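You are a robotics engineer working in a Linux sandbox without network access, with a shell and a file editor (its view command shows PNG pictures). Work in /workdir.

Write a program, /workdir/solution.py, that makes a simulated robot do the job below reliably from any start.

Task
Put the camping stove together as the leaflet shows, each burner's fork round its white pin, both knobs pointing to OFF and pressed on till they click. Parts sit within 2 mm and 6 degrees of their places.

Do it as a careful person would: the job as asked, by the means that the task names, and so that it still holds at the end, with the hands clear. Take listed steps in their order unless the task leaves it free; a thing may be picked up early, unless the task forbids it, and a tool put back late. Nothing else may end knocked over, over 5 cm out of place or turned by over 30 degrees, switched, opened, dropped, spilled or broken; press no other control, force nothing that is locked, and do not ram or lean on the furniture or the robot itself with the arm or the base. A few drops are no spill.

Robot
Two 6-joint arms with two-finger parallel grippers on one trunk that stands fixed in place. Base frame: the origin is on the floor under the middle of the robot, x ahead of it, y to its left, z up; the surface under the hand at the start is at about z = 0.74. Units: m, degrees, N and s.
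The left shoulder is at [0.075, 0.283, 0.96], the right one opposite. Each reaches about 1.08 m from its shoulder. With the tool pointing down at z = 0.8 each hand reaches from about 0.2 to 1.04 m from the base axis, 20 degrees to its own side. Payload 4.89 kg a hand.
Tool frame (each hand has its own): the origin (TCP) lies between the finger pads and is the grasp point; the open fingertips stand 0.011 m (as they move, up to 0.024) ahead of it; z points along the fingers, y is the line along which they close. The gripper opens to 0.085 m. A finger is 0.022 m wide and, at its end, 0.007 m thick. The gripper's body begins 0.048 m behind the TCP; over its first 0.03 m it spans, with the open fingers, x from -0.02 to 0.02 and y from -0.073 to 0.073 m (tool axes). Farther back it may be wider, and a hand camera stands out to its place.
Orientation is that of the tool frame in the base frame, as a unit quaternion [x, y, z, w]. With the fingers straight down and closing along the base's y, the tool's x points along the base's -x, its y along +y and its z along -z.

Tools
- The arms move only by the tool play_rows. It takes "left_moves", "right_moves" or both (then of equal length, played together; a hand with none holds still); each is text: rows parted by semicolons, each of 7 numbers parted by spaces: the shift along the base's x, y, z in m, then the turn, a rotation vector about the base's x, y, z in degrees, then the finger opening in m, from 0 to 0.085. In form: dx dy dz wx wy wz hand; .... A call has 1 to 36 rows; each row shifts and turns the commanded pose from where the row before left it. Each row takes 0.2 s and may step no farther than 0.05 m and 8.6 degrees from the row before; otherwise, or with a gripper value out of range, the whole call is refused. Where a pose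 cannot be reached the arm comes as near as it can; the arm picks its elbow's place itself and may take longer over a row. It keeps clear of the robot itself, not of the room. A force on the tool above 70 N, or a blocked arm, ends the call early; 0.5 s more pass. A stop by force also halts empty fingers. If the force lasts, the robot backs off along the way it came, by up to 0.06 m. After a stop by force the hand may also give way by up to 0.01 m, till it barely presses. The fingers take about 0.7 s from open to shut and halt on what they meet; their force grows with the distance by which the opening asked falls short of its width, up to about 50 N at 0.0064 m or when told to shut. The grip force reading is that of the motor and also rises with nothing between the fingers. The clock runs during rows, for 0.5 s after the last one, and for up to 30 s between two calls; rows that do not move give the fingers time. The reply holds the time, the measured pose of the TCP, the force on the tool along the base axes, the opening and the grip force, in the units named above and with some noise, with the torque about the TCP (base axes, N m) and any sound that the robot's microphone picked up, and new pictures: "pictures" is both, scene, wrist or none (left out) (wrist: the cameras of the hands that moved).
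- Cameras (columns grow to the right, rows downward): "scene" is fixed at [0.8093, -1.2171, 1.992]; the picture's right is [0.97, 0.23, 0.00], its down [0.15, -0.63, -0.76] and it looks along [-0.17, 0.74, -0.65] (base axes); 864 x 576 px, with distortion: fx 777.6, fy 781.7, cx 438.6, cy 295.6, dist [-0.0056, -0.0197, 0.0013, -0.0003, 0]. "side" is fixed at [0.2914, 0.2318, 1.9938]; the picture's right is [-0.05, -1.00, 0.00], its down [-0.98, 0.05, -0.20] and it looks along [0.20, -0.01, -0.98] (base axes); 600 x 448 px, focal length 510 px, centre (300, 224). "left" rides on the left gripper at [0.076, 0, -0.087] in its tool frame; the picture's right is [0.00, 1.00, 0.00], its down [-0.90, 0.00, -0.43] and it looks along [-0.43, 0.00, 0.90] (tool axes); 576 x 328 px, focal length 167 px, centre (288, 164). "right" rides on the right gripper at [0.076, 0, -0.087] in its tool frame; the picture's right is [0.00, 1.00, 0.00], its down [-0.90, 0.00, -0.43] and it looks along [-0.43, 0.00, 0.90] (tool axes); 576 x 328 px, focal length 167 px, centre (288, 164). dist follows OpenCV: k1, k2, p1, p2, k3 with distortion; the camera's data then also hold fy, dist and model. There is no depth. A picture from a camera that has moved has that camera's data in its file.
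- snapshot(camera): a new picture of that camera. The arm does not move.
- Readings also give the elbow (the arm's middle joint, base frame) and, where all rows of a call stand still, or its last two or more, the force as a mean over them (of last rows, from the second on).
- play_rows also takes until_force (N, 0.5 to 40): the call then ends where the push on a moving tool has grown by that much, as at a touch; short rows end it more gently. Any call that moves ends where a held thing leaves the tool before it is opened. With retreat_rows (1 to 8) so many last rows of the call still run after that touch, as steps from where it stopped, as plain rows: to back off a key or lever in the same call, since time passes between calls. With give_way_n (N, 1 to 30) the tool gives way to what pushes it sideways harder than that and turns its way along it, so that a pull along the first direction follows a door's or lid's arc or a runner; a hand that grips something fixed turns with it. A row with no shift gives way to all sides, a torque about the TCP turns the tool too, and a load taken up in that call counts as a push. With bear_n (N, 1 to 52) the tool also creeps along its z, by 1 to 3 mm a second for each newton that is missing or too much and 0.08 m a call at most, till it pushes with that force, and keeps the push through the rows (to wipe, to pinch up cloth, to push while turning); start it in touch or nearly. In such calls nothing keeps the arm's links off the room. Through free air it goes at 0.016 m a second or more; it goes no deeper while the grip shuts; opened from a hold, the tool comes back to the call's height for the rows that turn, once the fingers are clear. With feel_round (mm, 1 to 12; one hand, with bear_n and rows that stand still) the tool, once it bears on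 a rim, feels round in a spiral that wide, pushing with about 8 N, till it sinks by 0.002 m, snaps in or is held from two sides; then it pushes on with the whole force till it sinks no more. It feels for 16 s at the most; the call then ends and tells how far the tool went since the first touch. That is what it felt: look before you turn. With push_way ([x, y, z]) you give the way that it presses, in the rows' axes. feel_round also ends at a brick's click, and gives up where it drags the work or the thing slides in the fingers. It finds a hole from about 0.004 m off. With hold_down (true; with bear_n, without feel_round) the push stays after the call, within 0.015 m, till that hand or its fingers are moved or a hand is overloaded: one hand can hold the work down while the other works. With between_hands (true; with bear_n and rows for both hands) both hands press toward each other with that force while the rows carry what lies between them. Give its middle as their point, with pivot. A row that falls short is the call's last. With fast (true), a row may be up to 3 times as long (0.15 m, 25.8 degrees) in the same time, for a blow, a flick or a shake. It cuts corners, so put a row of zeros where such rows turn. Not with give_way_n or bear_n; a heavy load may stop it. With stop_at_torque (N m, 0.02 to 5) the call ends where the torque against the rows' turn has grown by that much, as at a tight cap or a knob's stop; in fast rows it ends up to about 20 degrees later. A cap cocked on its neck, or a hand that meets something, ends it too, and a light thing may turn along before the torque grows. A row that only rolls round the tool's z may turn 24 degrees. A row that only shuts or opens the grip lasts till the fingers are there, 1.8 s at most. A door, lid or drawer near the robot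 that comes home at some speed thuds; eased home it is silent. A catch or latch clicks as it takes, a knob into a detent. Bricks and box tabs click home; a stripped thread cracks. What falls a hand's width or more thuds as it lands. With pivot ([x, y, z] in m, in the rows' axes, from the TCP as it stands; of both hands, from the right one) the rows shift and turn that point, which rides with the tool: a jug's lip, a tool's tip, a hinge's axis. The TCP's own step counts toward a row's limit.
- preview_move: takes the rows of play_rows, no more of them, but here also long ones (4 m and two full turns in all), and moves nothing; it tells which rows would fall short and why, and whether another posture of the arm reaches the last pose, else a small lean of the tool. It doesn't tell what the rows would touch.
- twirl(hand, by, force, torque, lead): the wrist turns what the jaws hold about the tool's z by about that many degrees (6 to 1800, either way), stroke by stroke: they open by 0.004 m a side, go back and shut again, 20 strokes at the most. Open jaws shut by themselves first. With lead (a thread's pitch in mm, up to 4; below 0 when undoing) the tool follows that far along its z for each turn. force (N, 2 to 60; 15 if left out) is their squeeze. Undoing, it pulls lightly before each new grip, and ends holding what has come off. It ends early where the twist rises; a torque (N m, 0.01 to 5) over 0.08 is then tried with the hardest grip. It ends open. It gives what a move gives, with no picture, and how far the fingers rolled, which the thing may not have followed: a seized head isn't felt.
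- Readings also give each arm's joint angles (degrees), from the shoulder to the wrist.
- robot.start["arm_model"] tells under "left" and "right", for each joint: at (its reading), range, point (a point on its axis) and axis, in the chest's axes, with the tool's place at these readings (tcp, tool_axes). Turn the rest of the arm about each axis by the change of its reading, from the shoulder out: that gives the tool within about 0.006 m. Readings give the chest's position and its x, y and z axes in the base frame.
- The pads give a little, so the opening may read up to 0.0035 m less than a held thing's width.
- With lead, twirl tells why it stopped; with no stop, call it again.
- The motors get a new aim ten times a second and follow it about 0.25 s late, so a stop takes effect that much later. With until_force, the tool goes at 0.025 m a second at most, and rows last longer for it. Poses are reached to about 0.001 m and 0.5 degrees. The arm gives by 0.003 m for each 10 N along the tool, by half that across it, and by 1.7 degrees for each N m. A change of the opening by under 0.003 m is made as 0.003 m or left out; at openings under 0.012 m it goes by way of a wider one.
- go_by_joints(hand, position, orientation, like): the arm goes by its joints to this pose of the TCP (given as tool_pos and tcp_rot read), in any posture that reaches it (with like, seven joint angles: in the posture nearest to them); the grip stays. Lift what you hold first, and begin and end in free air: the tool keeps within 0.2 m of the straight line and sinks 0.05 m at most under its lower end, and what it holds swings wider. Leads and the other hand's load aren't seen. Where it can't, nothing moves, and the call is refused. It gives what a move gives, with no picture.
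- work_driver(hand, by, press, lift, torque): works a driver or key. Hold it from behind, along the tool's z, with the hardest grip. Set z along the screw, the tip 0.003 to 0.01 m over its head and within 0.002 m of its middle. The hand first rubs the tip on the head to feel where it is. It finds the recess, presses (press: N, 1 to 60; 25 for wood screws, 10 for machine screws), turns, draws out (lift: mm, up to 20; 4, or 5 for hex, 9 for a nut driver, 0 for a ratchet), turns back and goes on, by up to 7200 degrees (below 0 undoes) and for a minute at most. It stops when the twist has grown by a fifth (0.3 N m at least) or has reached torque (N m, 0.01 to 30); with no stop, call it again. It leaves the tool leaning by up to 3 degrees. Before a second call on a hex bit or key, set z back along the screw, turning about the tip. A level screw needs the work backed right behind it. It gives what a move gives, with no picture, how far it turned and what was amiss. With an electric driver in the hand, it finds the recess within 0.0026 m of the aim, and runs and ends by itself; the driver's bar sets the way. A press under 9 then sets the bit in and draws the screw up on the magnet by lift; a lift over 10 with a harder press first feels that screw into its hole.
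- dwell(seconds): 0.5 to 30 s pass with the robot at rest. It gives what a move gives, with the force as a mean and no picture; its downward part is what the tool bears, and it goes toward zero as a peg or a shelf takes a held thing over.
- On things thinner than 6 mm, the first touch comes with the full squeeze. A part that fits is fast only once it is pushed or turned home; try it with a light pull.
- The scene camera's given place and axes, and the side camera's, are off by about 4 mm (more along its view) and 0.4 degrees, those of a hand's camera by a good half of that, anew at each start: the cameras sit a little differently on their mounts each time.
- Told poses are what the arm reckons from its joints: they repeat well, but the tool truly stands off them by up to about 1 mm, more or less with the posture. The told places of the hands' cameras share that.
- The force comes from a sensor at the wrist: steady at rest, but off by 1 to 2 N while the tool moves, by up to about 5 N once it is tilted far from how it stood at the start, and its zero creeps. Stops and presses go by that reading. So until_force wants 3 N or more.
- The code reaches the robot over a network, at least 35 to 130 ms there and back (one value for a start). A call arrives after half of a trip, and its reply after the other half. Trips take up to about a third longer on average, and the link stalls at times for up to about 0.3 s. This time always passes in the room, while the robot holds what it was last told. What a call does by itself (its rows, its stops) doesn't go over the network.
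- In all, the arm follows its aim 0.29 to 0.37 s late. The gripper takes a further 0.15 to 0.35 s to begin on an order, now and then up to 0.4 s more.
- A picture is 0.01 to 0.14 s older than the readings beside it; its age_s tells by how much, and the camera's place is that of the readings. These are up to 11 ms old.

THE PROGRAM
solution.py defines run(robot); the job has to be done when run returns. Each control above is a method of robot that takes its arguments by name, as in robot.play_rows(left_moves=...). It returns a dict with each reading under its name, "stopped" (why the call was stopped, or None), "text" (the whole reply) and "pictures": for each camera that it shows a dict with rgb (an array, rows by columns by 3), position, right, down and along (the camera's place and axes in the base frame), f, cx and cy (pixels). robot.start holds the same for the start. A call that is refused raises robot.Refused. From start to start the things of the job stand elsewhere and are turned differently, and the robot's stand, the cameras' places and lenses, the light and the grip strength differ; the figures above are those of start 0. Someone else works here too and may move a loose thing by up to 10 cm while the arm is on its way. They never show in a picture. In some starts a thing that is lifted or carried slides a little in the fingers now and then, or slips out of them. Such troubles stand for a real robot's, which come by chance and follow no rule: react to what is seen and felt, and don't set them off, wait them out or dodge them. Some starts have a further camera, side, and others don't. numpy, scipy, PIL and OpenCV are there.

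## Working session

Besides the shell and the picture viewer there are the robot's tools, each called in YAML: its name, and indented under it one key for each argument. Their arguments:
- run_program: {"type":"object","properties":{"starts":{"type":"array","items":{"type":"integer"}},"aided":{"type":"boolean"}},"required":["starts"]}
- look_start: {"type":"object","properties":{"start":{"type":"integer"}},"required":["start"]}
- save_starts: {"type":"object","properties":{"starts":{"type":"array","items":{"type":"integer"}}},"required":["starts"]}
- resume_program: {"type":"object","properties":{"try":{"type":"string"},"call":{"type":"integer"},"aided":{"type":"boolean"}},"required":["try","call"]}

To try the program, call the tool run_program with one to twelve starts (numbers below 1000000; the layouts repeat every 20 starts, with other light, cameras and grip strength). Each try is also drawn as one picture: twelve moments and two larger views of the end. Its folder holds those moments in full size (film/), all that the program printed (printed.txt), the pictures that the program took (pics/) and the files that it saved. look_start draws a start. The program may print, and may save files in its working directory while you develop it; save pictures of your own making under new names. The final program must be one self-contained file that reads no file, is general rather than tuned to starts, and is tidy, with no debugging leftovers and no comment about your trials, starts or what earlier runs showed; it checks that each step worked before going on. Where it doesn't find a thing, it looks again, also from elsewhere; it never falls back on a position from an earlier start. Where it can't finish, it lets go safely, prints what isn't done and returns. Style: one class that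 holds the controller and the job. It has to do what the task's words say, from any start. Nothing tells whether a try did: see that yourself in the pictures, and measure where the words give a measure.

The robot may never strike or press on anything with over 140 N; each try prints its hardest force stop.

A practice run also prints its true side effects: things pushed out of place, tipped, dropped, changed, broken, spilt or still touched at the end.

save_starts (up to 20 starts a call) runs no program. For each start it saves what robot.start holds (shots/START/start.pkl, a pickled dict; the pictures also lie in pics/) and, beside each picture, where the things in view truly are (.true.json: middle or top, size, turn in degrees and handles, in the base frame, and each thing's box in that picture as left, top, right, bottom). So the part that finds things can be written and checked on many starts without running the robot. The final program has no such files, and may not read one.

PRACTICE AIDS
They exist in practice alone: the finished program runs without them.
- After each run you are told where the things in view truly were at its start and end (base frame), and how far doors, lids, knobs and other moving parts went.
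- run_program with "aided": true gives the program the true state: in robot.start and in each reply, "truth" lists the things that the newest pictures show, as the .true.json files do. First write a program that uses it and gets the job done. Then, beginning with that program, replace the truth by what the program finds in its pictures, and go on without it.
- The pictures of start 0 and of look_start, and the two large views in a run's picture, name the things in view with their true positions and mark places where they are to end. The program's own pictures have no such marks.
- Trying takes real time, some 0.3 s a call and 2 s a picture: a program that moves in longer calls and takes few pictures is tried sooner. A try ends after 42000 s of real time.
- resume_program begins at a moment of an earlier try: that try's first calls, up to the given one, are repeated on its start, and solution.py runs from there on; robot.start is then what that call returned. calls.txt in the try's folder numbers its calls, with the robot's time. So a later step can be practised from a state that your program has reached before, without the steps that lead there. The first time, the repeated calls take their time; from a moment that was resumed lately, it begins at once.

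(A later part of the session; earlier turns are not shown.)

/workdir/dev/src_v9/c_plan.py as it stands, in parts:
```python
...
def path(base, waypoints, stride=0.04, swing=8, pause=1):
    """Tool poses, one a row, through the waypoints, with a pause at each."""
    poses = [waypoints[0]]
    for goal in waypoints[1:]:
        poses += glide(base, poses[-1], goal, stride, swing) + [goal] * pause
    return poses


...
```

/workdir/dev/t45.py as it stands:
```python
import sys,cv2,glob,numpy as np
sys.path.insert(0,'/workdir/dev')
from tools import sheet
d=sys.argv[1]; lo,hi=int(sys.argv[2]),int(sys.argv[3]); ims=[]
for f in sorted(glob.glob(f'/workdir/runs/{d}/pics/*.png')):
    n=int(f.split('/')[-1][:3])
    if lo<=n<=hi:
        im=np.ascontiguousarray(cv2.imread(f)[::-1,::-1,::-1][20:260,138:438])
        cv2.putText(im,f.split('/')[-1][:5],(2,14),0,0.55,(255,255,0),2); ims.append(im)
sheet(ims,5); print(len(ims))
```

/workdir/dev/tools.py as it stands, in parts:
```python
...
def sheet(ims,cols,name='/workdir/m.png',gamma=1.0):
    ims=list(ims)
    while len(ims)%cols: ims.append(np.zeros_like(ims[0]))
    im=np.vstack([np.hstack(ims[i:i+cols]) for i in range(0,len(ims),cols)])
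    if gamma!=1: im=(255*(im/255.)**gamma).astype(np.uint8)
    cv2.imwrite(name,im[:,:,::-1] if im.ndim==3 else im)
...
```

run_program:
  starts: [102,103,104,105,106,107,114,115,116,117,118,119]

```text
start 102: the program ran to its end; ended at 530 s after 200 calls; force stops 0; side effects: none; picture: runs/031_start102/film.png
truly, at the start (base frame, m): large drip ring middle [0.382, -0.41, 0.747], turned -91.0 degrees; large burner base middle [0.616, 0.578, 0.751], turned 180.0 degrees; large flame ring middle [0.351, -0.066, 0.746], turned 76.0 degrees; large burner top middle [0.35, 0.028, 0.747], turned -120.0 degrees; pan support middle [0.579, 0.365, 0.766], turned 17.0 degrees; small drip ring middle [0.373, 0.425, 0.747], turned -90.0 degrees; small burner base middle [0.397, -0.267, 0.751], turned 87.0 degrees; small flame ring middle [0.398, 0.3, 0.746], turned 144.0 degrees; small burner top middle [0.312, -0.161, 0.747], turned 178.0 degrees; pan support middle [0.591, -0.291, 0.766], turned -59.0 degrees; gas knob middle [0.496, 0.554, 0.753], turned 29.0 degrees; gas knob middle [0.442, -0.204, 0.753], turned -91.0 degrees; camping stove middle [0.527, 0.05, 0.791], turned -90.0 degrees; leaflet middle [0.821, -0.037, 0.873], turned -92.0 degrees
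truly, at the end (base frame, m): large drip ring middle [0.54, 0.15, 0.817], turned -107.0 degrees; large burner base middle [0.534, 0.15, 0.829], turned -90.0 degrees; large flame ring middle [0.54, 0.15, 0.841], turned 75.0 degrees; large burner top middle [0.54, 0.15, 0.849], turned -120.0 degrees; pan support middle [0.54, 0.15, 0.836], turned 90.0 degrees; small drip ring middle [0.54, -0.05, 0.817], turned -74.0 degrees; small burner base middle [0.534, -0.05, 0.829], turned -90.0 degrees; small flame ring middle [0.539, -0.05, 0.841], turned -171.0 degrees; small burner top middle [0.54, -0.05, 0.849], turned 178.0 degrees; pan support middle [0.54, -0.05, 0.836], turned -90.0 degrees; gas knob middle [0.438, 0.005, 0.825], turned -89.0 degrees; gas knob middle [0.438, 0.095, 0.825], turned -90.0 degrees
The stove is assembled.

start 103: the program ran to its end; ended at 516 s after 205 calls; force stops 0; side effects: none; picture: runs/031_start103/film.png
truly, at the start (base frame, m): large drip ring middle [0.433, -0.236, 0.747], turned 142.0 degrees; large burner base middle [0.332, 0.397, 0.751], turned -87.0 degrees; large flame ring middle [0.312, 0.009, 0.746], turned -4.0 degrees; large burner top middle [0.311, 0.21, 0.747], turned -91.0 degrees; pan support middle [0.565, 0.512, 0.766], turned -110.0 degrees; small drip ring middle [0.337, 0.498, 0.747], turned 179.0 degrees; small burner base middle [0.289, -0.14, 0.751], turned -18.0 degrees; small flame ring middle [0.304, 0.299, 0.746], turned 49.0 degrees; small burner top middle [0.336, 0.093, 0.747], turned 28.0 degrees; pan support middle [0.642, -0.165, 0.766], turned 165.0 degrees; gas knob middle [0.371, 0.594, 0.753], turned -177.0 degrees; gas knob middle [0.356, -0.066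, 0.753], turned -130.0 degrees; leaflet middle [0.769, 0.184, 0.873], turned -89.0 degrees; camping stove middle [0.527, 0.15, 0.791], turned -90.0 degrees
truly, at the end (base frame, m): large drip ring middle [0.54, 0.249, 0.817], turned 140.0 degrees; large burner base middle [0.534, 0.25, 0.829], turned -90.0 degrees; large flame ring middle [0.539, 0.25, 0.841], turned -4.0 degrees; large burner top middle [0.54, 0.25, 0.849], turned -91.0 degrees; pan support middle [0.54, 0.251, 0.836], turned 180.0 degrees; small drip ring middle [0.54, 0.051, 0.817], turned 178.0 degrees; small burner base middle [0.534, 0.05, 0.829], turned -91.0 degrees; small flame ring middle [0.539, 0.05, 0.841], turned 68.0 degrees; small burner top middle [0.54, 0.05, 0.849], turned 32.0 degrees; pan support middle [0.539, 0.05, 0.836], turned -180.0 degrees; gas knob middle [0.438, 0.105, 0.825], turned -90.0 degrees; gas knob middle [0.438, 0.195, 0.825], turned -90.0 degrees
The stove is assembled.

start 104: the program ran to its end; ended at 599 s after 220 calls; force stops 0; side effects: none; picture: runs/031_start104/film.png
truly, at the start (base frame, m): large drip ring middle [0.445, -0.274, 0.747], turned 76.0 degrees; large burner base middle [0.394, 0.419, 0.751], turned 63.0 degrees; large flame ring middle [0.525, -0.149, 0.746], turned -84.0 degrees; large burner top middle [0.371, 0.171, 0.747], turned -88.0 degrees; pan support middle [0.572, 0.437, 0.766], turned -65.0 degrees; small drip ring middle [0.387, 0.552, 0.747], turned -72.0 degrees; small burner base middle [0.381, -0.14, 0.751], turned 145.0 degrees; small flame ring middle [0.377, 0.25, 0.746], turned -9.0 degrees; small burner top middle [0.382, 0.044, 0.747], turned -174.0 degrees; pan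 support middle [0.655, -0.219, 0.766], turned -79.0 degrees; gas knob middle [0.727, 0.613, 0.753], turned 33.0 degrees; gas knob middle [0.541, -0.385, 0.753], turned 97.0 degrees; camping stove middle [0.577, 0.1, 0.791], turned -90.0 degrees; leaflet middle [0.853, 0.095, 0.873], turned -91.0 degrees
truly, at the end (base frame, m): large drip ring middle [0.59, 0.2, 0.817], turned 76.0 degrees; large burner base middle [0.584, 0.2, 0.829], turned -90.0 degrees; large flame ring middle [0.589, 0.2, 0.841], turned -9.0 degrees; large burner top middle [0.59, 0.2, 0.849], turned -88.0 degrees; pan support middle [0.59, 0.2, 0.836], turned 0.0 degrees; small drip ring middle [0.59, 0.0, 0.817], turned -56.0 degrees; small burner base middle [0.584, 0.0, 0.829], turned -90.0 degrees; small flame ring middle [0.589, 0.0, 0.841], turned -54.0 degrees; small burner top middle [0.59, 0.0, 0.849], turned -174.0 degrees; pan support middle [0.59, 0.001, 0.836], turned -90.0 degrees; gas knob middle [0.488, 0.145, 0.825], turned -90.0 degrees; gas knob middle [0.488, 0.055, 0.825], turned -90.0 degrees
The stove is assembled.

start 105: the program ran to its end; ended at 517 s after 207 calls; force stops 0; side effects: none; picture: runs/031_start105/film.png
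truly, at the start (base frame, m): large drip ring middle [0.583, -0.291, 0.747], turned 94.0 degrees; large burner base middle [0.513, 0.427, 0.751], turned 6.0 degrees; large flame ring middle [0.416, -0.077, 0.746], turned 95.0 degrees; large burner top middle [0.426, 0.157, 0.747], turned -158.0 degrees; pan support middle [0.653, 0.4, 0.766], turned -8.0 degrees; small drip ring middle [0.457, 0.555, 0.747], turned -122.0 degrees; small burner base middle [0.48, -0.169, 0.751], turned -84.0 degrees; small flame ring middle [0.419, 0.252, 0.746], turned -147.0 degrees; small burner top middle [0.413, 0.075, 0.747], turned -112.0 degrees; pan support middle [0.769, -0.282, 0.766], turned 134.0 degrees; gas knob middle [0.742, 0.542, 0.753], turned -2.0 degrees; gas knob middle [0.417, -0.273, 0.753], turned 129.0 degrees; camping stove middle [0.627, 0.1, 0.791], turned -90.0 degrees; leaflet middle [0.942, 0.082, 0.873], turned -89.0 degrees
truly, at the end (base frame, m): large drip ring middle [0.64, 0.2, 0.817], turned 79.0 degrees; large burner base middle [0.634, 0.2, 0.829], turned -90.0 degrees; large flame ring middle [0.64, 0.2, 0.841], turned 95.0 degrees; large burner top middle [0.64, 0.2, 0.849], turned 172.0 degrees; pan support middle [0.64, 0.2, 0.836], turned 0.0 degrees; small drip ring middle [0.64, 0.001, 0.817], turned -108.0 degrees; small burner base middle [0.633, 0.0, 0.829], turned -90.0 degrees; small flame ring middle [0.64, 0.0, 0.841], turned -147.0 degrees; small burner top middle [0.639, 0.0, 0.849], turned -112.0 degrees; pan support middle [0.64, 0.0, 0.836], turned -180.0 degrees; gas knob middle [0.538, 0.055, 0.825], turned -90.0 degrees; gas knob middle [0.538, 0.145, 0.825], turned -90.0 degrees
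The stove is assembled.

start 106: the program ran to its end; ended at 528 s after 204 calls; force stops 0; side effects: none; picture: runs/031_start106/film.png
truly, at the start (base frame, m): large drip ring middle [0.332, -0.28, 0.747], turned -64.0 degrees; large burner base middle [0.331, 0.441, 0.751], turned -172.0 degrees; large flame ring middle [0.414, -0.105, 0.746], turned -158.0 degrees; large burner top middle [0.361, 0.189, 0.747], turned -180.0 degrees; pan support middle [0.573, 0.479, 0.766], turned -47.0 degrees; small drip ring middle [0.391, 0.618, 0.747], turned -11.0 degrees; small burner base middle [0.462, -0.23, 0.751], turned 80.0 degrees; small flame ring middle [0.307, 0.266, 0.746], turned -5.0 degrees; small burner top middle [0.36, 0.066, 0.747], turned -127.0 degrees; pan support middle [0.637, -0.168, 0.766], turned -137.0 degrees; gas knob middle [0.593, 0.638, 0.753], turned 33.0 degrees; gas knob middle [0.452, -0.376, 0.753], turned 115.0 degrees; camping stove middle [0.527, 0.15, 0.791], turned -90.0 degrees; leaflet middle [0.836, 0.165, 0.873], turned -92.0 degrees
truly, at the end (base frame, m): large drip ring middle [0.54, 0.25, 0.817], turned -34.0 degrees; large burner base middle [0.534, 0.25, 0.829], turned -90.0 degrees; large flame ring middle [0.54, 0.25, 0.841], turned 142.0 degrees; large burner top middle [0.54, 0.25, 0.849], turned -179.0 degrees; pan support middle [0.54, 0.25, 0.836], turned -90.0 degrees; small drip ring middle [0.54, 0.05, 0.817], turned -11.0 degrees; small burner base middle [0.534, 0.05, 0.829], turned -90.0 degrees; small flame ring middle [0.54, 0.05, 0.841], turned 10.0 degrees; small burner top middle [0.54, 0.05, 0.849], turned -127.0 degrees; pan support middle [0.54, 0.051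, 0.836], turned 90.0 degrees; gas knob middle [0.438, 0.195, 0.825], turned -90.0 degrees; gas knob middle [0.438, 0.105, 0.825], turned -90.0 degrees
The stove is assembled.

start 107: the program ran to its end; ended at 504 s after 206 calls; force stops 0; side effects: none; picture: runs/031_start107/film.png
truly, at the start (base frame, m): large drip ring middle [0.411, -0.181, 0.747], turned -118.0 degrees; large burner base middle [0.374, 0.512, 0.751], turned 148.0 degrees; large flame ring middle [0.386, 0.051, 0.746], turned 14.0 degrees; large burner top middle [0.364, 0.411, 0.747], turned 140.0 degrees; pan support middle [0.667, 0.56, 0.766], turned 87.0 degrees; small drip ring middle [0.389, 0.662, 0.747], turned -179.0 degrees; small burner base middle [0.407, -0.041, 0.751], turned -7.0 degrees; small flame ring middle [0.522, 0.551, 0.746], turned 137.0 degrees; small burner top middle [0.39, 0.155, 0.747], turned -94.0 degrees; pan support middle [0.593, -0.048, 0.766], turned -172.0 degrees; gas knob middle [0.618, 0.688, 0.753], turned -160.0 degrees; gas knob middle [0.613, -0.208, 0.753], turned -155.0 degrees; camping stove middle [0.577, 0.25, 0.791], turned -90.0 degrees
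truly, at the end (base frame, m): large drip ring middle [0.59, 0.35, 0.817], turned -117.0 degrees; large burner base middle [0.584, 0.35, 0.829], turned -89.0 degrees; large flame ring middle [0.59, 0.35, 0.841], turned 15.0 degrees; large burner top middle [0.59, 0.35, 0.849], turned 141.0 degrees; pan support middle [0.59, 0.35, 0.836], turned 90.0 degrees; small drip ring middle [0.589, 0.151, 0.817], turned -179.0 degrees; small burner base middle [0.584, 0.15, 0.829], turned -90.0 degrees; small flame ring middle [0.59, 0.15, 0.841], turned 137.0 degrees; small burner top middle [0.59, 0.15, 0.849], turned -94.0 degrees; pan support middle [0.59, 0.15, 0.836], turned -90.0 degrees; gas knob middle [0.488, 0.295, 0.825], turned -90.0 degrees; gas knob middle [0.488, 0.205, 0.825], turned -90.0 degrees
The stove is assembled.

start 114: the program ran to its end; ended at 528 s after 204 calls; force stops 0; side effects: none; picture: runs/031_start114/film.png
truly, at the start (base frame, m): large drip ring middle [0.444, -0.251, 0.747], turned 173.0 degrees; large burner base middle [0.585, 0.459, 0.751], turned -89.0 degrees; large flame ring middle [0.436, 0.047, 0.746], turned -55.0 degrees; large burner top middle [0.443, 0.305, 0.747], turned -76.0 degrees; pan support middle [0.707, 0.642, 0.766], turned -93.0 degrees; small drip ring middle [0.437, 0.652, 0.747], turned -103.0 degrees; small burner base middle [0.563, -0.133, 0.751], turned 89.0 degrees; small flame ring middle [0.477, 0.54, 0.746], turned -8.0 degrees; small burner top middle [0.434, 0.135, 0.747], turned -166.0 degrees; pan support middle [0.82, -0.097, 0.766], turned -83.0 degrees; gas knob middle [0.578, 0.601, 0.753], turned -2.0 degrees; gas knob middle [0.69, -0.271, 0.753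], turned -40.0 degrees; camping stove middle [0.627, 0.2, 0.791], turned -90.0 degrees
truly, at the end (base frame, m): large drip ring middle [0.64, 0.3, 0.817], turned 172.0 degrees; large burner base middle [0.634, 0.301, 0.829], turned -90.0 degrees; large flame ring middle [0.64, 0.3, 0.841], turned -54.0 degrees; large burner top middle [0.64, 0.3, 0.849], turned -75.0 degrees; pan support middle [0.639, 0.3, 0.836], turned -90.0 degrees; small drip ring middle [0.64, 0.101, 0.817], turned -103.0 degrees; small burner base middle [0.634, 0.099, 0.829], turned -90.0 degrees; small flame ring middle [0.64, 0.1, 0.841], turned -8.0 degrees; small burner top middle [0.64, 0.1, 0.849], turned -165.0 degrees; pan support middle [0.641, 0.1, 0.836], turned 0.0 degrees; gas knob middle [0.538, 0.245, 0.825], turned -90.0 degrees; gas knob middle [0.538, 0.155, 0.825], turned -90.0 degrees
The stove is assembled.

start 115: the program ran to its end; ended at 577 s after 220 calls; force stops 0; side effects: none; picture: runs/031_start115/film.png
truly, at the start (base frame, m): large drip ring middle [0.357, -0.327, 0.747], turned -92.0 degrees; large burner base middle [0.36, 0.411, 0.751], turned 168.0 degrees; large flame ring middle [0.309, 0.058, 0.746], turned -154.0 degrees; large burner top middle [0.267, 0.229, 0.747], turned -75.0 degrees; pan support middle [0.567, 0.472, 0.766], turned -4.0 degrees; small drip ring middle [0.31, 0.6, 0.747], turned -58.0 degrees; small burner base middle [0.279, -0.039, 0.751], turned -113.0 degrees; small flame ring middle [0.265, 0.359, 0.746], turned -95.0 degrees; small burner top middle [0.272, 0.148, 0.747], turned 77.0 degrees; pan support middle [0.545, -0.195, 0.766], turned 124.0 degrees; gas knob middle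 [0.442, 0.679, 0.753], turned -119.0 degrees; gas knob middle [0.588, -0.396, 0.753], turned -121.0 degrees; leaflet middle [0.777, 0.096, 0.873], turned -95.0 degrees; camping stove middle [0.477, 0.15, 0.791], turned -90.0 degrees
truly, at the end (base frame, m): large drip ring middle [0.49, 0.249, 0.817], turned -154.0 degrees; large burner base middle [0.485, 0.25, 0.829], turned -89.0 degrees; large flame ring middle [0.49, 0.25, 0.841], turned -155.0 degrees; large burner top middle [0.49, 0.25, 0.849], turned -45.0 degrees; pan support middle [0.49, 0.25, 0.836], turned -90.0 degrees; small drip ring middle [0.49, 0.05, 0.817], turned -44.0 degrees; small burner base middle [0.484, 0.05, 0.829], turned -90.0 degrees; small flame ring middle [0.49, 0.05, 0.841], turned -80.0 degrees; small burner top middle [0.49, 0.051, 0.849], turned 77.0 degrees; pan support middle [0.49, 0.05, 0.836], turned 90.0 degrees; gas knob middle [0.388, 0.195, 0.825], turned -90.0 degrees; gas knob middle [0.388, 0.105, 0.825], turned -90.0 degrees
The stove is assembled.

start 116: the program ran to its end; ended at 497 s after 210 calls; force stops 0; side effects: none; picture: runs/031_start116/film.png
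truly, at the start (base frame, m): large drip ring middle [0.303, -0.241, 0.747], turned -128.0 degrees; large burner base middle [0.432, 0.422, 0.751], turned -88.0 degrees; large flame ring middle [0.351, 0.031, 0.746], turned -108.0 degrees; large burner top middle [0.364, 0.208, 0.747], turned -87.0 degrees; pan support middle [0.612, 0.443, 0.766], turned -93.0 degrees; small drip ring middle [0.432, 0.609, 0.747], turned 86.0 degrees; small burner base middle [0.431, -0.139, 0.751], turned -174.0 degrees; small flame ring middle [0.322, 0.346, 0.746], turned -162.0 degrees; small burner top middle [0.304, 0.13, 0.747], turned 32.0 degrees; pan support middle [0.607, -0.24, 0.766], turned -137.0 degrees; gas knob middle [0.669, 0.628, 0.753], turned 121.0 degrees; gas knob middle [0.426, -0.365, 0.753], turned 63.0 degrees; camping stove middle [0.527, 0.15, 0.791], turned -90.0 degrees; leaflet middle [0.844, 0.073, 0.873], turned -90.0 degrees
truly, at the end (base frame, m): large drip ring middle [0.54, 0.251, 0.817], turned -113.0 degrees; large burner base middle [0.534, 0.25, 0.829], turned -89.0 degrees; large flame ring middle [0.54, 0.25, 0.841], turned -107.0 degrees; large burner top middle [0.54, 0.25, 0.849], turned -87.0 degrees; pan support middle [0.539, 0.25, 0.836], turned -180.0 degrees; small drip ring middle [0.539, 0.05, 0.817], turned 85.0 degrees; small burner base middle [0.534, 0.05, 0.829], turned -90.0 degrees; small flame ring middle [0.54, 0.05, 0.841], turned -146.0 degrees; small burner top middle [0.54, 0.05, 0.849], turned 32.0 degrees; pan support middle [0.54, 0.051, 0.836], turned -179.0 degrees; gas knob middle [0.438, 0.195, 0.825], turned -90.0 degrees; gas knob middle [0.438, 0.105, 0.825], turned -90.0 degrees
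The stove is assembled.

start 117: the program ran to its end; ended at 520 s after 205 calls; force stops 0; side effects: none; picture: runs/031_start117/film.png
truly, at the start (base frame, m): large drip ring middle [0.464, -0.181, 0.747], turned 144.0 degrees; large burner base middle [0.441, 0.396, 0.751], turned 32.0 degrees; large flame ring middle [0.457, 0.009, 0.746], turned 82.0 degrees; large burner top middle [0.415, 0.216, 0.747], turned 176.0 degrees; pan support middle [0.62, 0.455, 0.766], turned -106.0 degrees; small drip ring middle [0.447, 0.566, 0.747], turned -85.0 degrees; small burner base middle [0.49, -0.368, 0.751], turned 130.0 degrees; small flame ring middle [0.426, 0.295, 0.746], turned -114.0 degrees; small burner top middle [0.443, 0.141, 0.747], turned -174.0 degrees; pan support middle [0.659, -0.192, 0.766], turned -75.0 degrees; gas knob middle [0.548, 0.686, 0.753], turned 33.0 degrees; gas knob middle [0.579, -0.334, 0.753], turned -179.0 degrees; camping stove middle [0.627, 0.15, 0.791], turned -90.0 degrees
truly, at the end (base frame, m): large drip ring middle [0.639, 0.251, 0.817], turned 145.0 degrees; large burner base middle [0.633, 0.25, 0.829], turned -90.0 degrees; large flame ring middle [0.639, 0.25, 0.841], turned 82.0 degrees; large burner top middle [0.64, 0.25, 0.849], turned -168.0 degrees; pan support middle [0.64, 0.249, 0.836], turned -90.0 degrees; small drip ring middle [0.639, 0.05, 0.817], turned -86.0 degrees; small burner base middle [0.634, 0.049, 0.829], turned -90.0 degrees; small flame ring middle [0.639, 0.05, 0.841], turned -144.0 degrees; small burner top middle [0.639, 0.05, 0.849], turned -174.0 degrees; pan support middle [0.64, 0.051, 0.836], turned -90.0 degrees; gas knob middle [0.538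, 0.195, 0.825], turned -89.0 degrees; gas knob middle [0.538, 0.105, 0.825], turned -90.0 degrees
The stove is assembled.

start 118: the program ran to its end; ended at 549 s after 210 calls; force stops 0; side effects: none; picture: runs/031_start118/film.png
truly, at the start (base frame, m): large drip ring middle [0.391, -0.458, 0.747], turned -108.0 degrees; large burner base middle [0.312, 0.258, 0.751], turned 168.0 degrees; large flame ring middle [0.347, -0.088, 0.746], turned 100.0 degrees; large burner top middle [0.341, 0.021, 0.747], turned 7.0 degrees; pan support middle [0.669, 0.389, 0.766], turned -140.0 degrees; small drip ring middle [0.412, 0.432, 0.747], turned 63.0 degrees; small burner base middle [0.353, -0.239, 0.751], turned 74.0 degrees; small flame ring middle [0.351, 0.173, 0.746], turned -97.0 degrees; small burner top middle [0.326, 0.105, 0.747], turned 77.0 degrees; pan support middle [0.589, -0.299, 0.766], turned -24.0 degrees; gas knob middle [0.655, 0.543, 0.753], turned -3.0 degrees; gas knob middle [0.436, -0.219, 0.753], turned -38.0 degrees; camping stove middle [0.527, 0.05, 0.791], turned -90.0 degrees; leaflet middle [0.834, -0.017, 0.873], turned -91.0 degrees
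truly, at the end (base frame, m): large drip ring middle [0.54, 0.151, 0.817], turned -122.0 degrees; large burner base middle [0.534, 0.15, 0.829], turned -90.0 degrees; large flame ring middle [0.54, 0.15, 0.841], turned 100.0 degrees; large burner top middle [0.54, 0.15, 0.849], turned 22.0 degrees; pan support middle [0.54, 0.15, 0.836], turned -180.0 degrees; small drip ring middle [0.539, -0.05, 0.817], turned 76.0 degrees; small burner base middle [0.534, -0.05, 0.829], turned -90.0 degrees; small flame ring middle [0.54, -0.051, 0.841], turned -112.0 degrees; small burner top middle [0.539, -0.051, 0.849], turned 78.0 degrees; pan support middle [0.54, -0.049, 0.836], turned -90.0 degrees; gas knob middle [0.438, 0.005, 0.825], turned -90.0 degrees; gas knob middle [0.438, 0.095, 0.825], turned -89.0 degrees
The stove is assembled.

start 119: the program ran to its end; ended at 524 s after 208 calls; force stops 0; side effects: none; picture: runs/031_start119/film.png
truly, at the start (base frame, m): large drip ring middle [0.368, -0.198, 0.747], turned 92.0 degrees; large burner base middle [0.291, 0.46, 0.751], turned -74.0 degrees; large flame ring middle [0.301, 0.11, 0.746], turned 86.0 degrees; large burner top middle [0.288, 0.207, 0.747], turned -106.0 degrees; pan support middle [0.617, 0.542, 0.766], turned 178.0 degrees; small drip ring middle [0.35, 0.636, 0.747], turned 133.0 degrees; small burner base middle [0.258, -0.086, 0.751], turned 5.0 degrees; small flame ring middle [0.274, 0.356, 0.746], turned 62.0 degrees; small burner top middle [0.286, -0.006, 0.747], turned 150.0 degrees; pan support middle [0.571, -0.197, 0.766], turned 104.0 degrees; gas knob middle [0.435, 0.425, 0.753], turned -26.0 degrees; gas knob middle [0.601, -0.342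, 0.753], turned -59.0 degrees; leaflet middle [0.749, 0.165, 0.873], turned -99.0 degrees; camping stove middle [0.477, 0.15, 0.791], turned -90.0 degrees
truly, at the end (base frame, m): large drip ring middle [0.49, 0.25, 0.817], turned 48.0 degrees; large burner base middle [0.484, 0.251, 0.829], turned -90.0 degrees; large flame ring middle [0.49, 0.25, 0.841], turned 86.0 degrees; large burner top middle [0.49, 0.25, 0.849], turned -106.0 degrees; pan support middle [0.49, 0.251, 0.836], turned 90.0 degrees; small drip ring middle [0.49, 0.051, 0.817], turned 134.0 degrees; small burner base middle [0.484, 0.05, 0.829], turned -90.0 degrees; small flame ring middle [0.489, 0.05, 0.841], turned 76.0 degrees; small burner top middle [0.49, 0.049, 0.849], turned 150.0 degrees; pan support middle [0.49, 0.05, 0.836], turned 90.0 degrees; gas knob middle [0.388, 0.195, 0.825], turned -90.0 degrees; gas knob middle [0.388, 0.105, 0.825], turned -90.0 degrees
The stove is assembled.
```

```bash
cd /workdir && cat src/*.py | cmp - solution.py && cmp solution.py runs/031_start104/solution.py && echo same; cp solution.py dev/final_v9.py; for d in runs/031_*; do echo $d pics $(ls $d/pics/*.png | wc -l) snaps $(grep -c snapshot $d/calls.txt) previews $(grep -c preview $d/calls.txt) gaps $(awk '{if(NR>1 && $2-p>14) printf "%s:%.0f ", $1, $2-p; p=$2}' $d/calls.txt); done; ls runs/031_start104/film; ls runs/031_start104/pics | head -6; cat runs/031_start104/pics/$(ls runs/031_start104/pics | grep json | sed -n 30p) | head -c 900
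```

```text
same
runs/031_start102 pics 80 snaps 0 previews 12 gaps
runs/031_start103 pics 81 snaps 0 previews 12 gaps
runs/031_start104 pics 85 snaps 0 previews 14 gaps
runs/031_start105 pics 81 snaps 0 previews 12 gaps
runs/031_start106 pics 83 snaps 0 previews 13 gaps
runs/031_start107 pics 83 snaps 0 previews 12 gaps
runs/031_start114 pics 83 snaps 0 previews 13 gaps
runs/031_start115 pics 91 snaps 1 previews 13 gaps 33:16
runs/031_start116 pics 82 snaps 0 previews 12 gaps
runs/031_start117 pics 82 snaps 0 previews 12 gaps
runs/031_start118 pics 81 snaps 0 previews 12 gaps
runs/031_start119 pics 82 snaps 0 previews 12 gaps
00_0s.png
01_31s.png
02_53s.png
03_93s.png
04_119s.png
05_149s.png
06_191s.png
07_238s.png
08_297s.png
09_395s.png
10_490s.png
11_599s.png
000_left.json
000_left.png
000_right.json
000_right.png
000_scene.json
000_scene.png
{"position": [0.5139, 0.0991, 0.9574], "right": [-0.0082, 0.9368, -0.3498], "down": [0.9083, 0.1534, 0.3893], "along": [0.4183, -0.3145, -0.8521], "f": 166.8, "cx": 288.0, "cy": 164.0, "age_s": 0.052}
```

View /workdir/runs/031_start104/film.png

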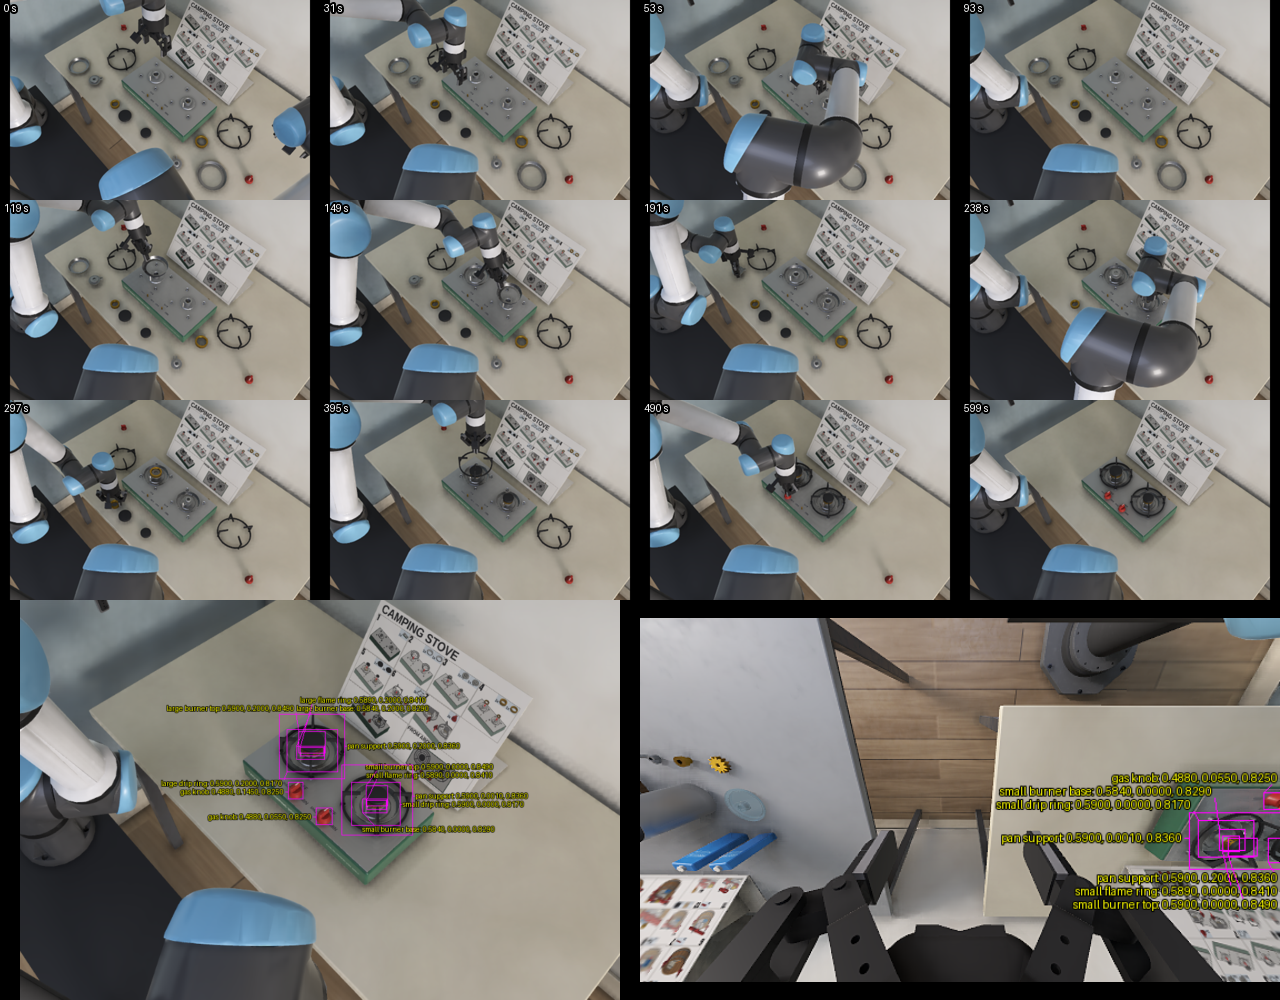

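```bash
cd /workdir && sed -n 20,48p runs/031_start115/calls.txt | tr '\n' ';'; echo; grep -n preview runs/031_start104/calls.txt | tr '\n' ';'; python3 dev/t45.py 031_start115 17 31; cp m.png m2.png; python3 dev/t45.py 031_start104 64 83
```

```text
20 95.5 s preview_move;21 102.3 s play_rows;22 108.5 s play_rows;23 109.7 s play_rows;24 111.7 s play_rows;25 113.3 s play_rows;26 114.8 s play_rows;27 116.5 s play_rows;28 116.6 s snapshot;29 118.2 s play_rows;30 119.5 s play_rows;31 125.9 s play_rows;32 130.3 s play_rows;33 146.0 s play_rows;34 148.6 s play_rows;35 151.8 s play_rows;36 154.6 s play_rows;37 164.9 s preview_move;38 167.5 s play_rows;39 173.2 s play_rows;40 174.5 s play_rows;41 176.6 s play_rows;42 178.1 s play_rows;43 179.7 s play_rows;44 184.4 s play_rows;45 186.2 s play_rows;46 187.7 s play_rows;47 191.0 s play_rows;48 192.6 s play_rows;
20:20 93.4 s preview_move;35:35 128.7 s preview_move;48:48 159.0 s preview_move;51:51 170.5 s preview_move;53:53 177.5 s preview_move;67:67 213.0 s preview_move;83:83 251.9 s preview_move;97:97 284.5 s preview_move;111:111 311.8 s preview_move;127:127 343.2 s preview_move;141:141 375.3 s preview_move;157:157 412.4 s preview_move;174:174 452.8 s preview_move;192:192 500.4 s preview_move;8
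7
```

View /workdir/m2.png

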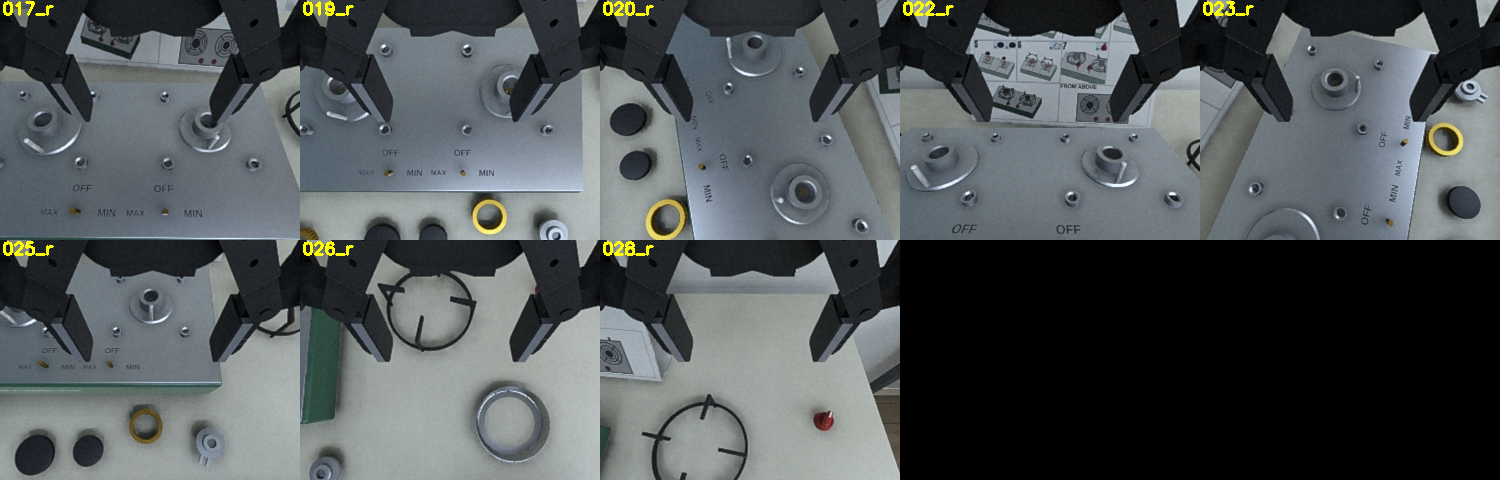

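View /workdir/m.png

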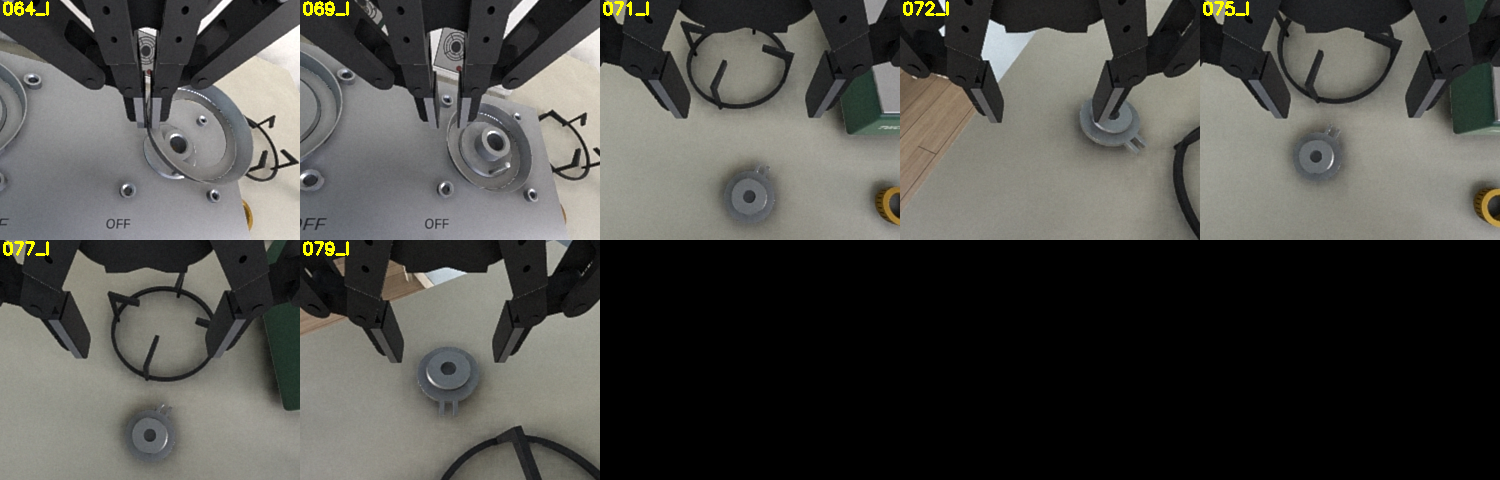

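```bash
cd /workdir && python3 dev/t45.py 031_start115 29 66; cp m.png m2.png; python3 - <<'E'
import sys,glob,cv2,numpy as np
sys.path.insert(0,'/workdir/dev')
from tools import sheet
ims=[]
for d in sorted(glob.glob('/workdir/runs/031_*')):
    im=cv2.imread(sorted(glob.glob(d+'/film/*.png'))[-1])[...,::-1]
    h,w=im.shape[:2]; im=cv2.resize(np.ascontiguousarray(im[:int(h*.85),int(w*.2):int(w*.9)]),(420,340))
    cv2.putText(im,d[-3:],(4,20),0,0.7,(255,255,0),2); ims.append(im)
sheet(ims,4)
E
```

```text
14
```

View /workdir/m2.png

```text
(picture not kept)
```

View /workdir/m.png

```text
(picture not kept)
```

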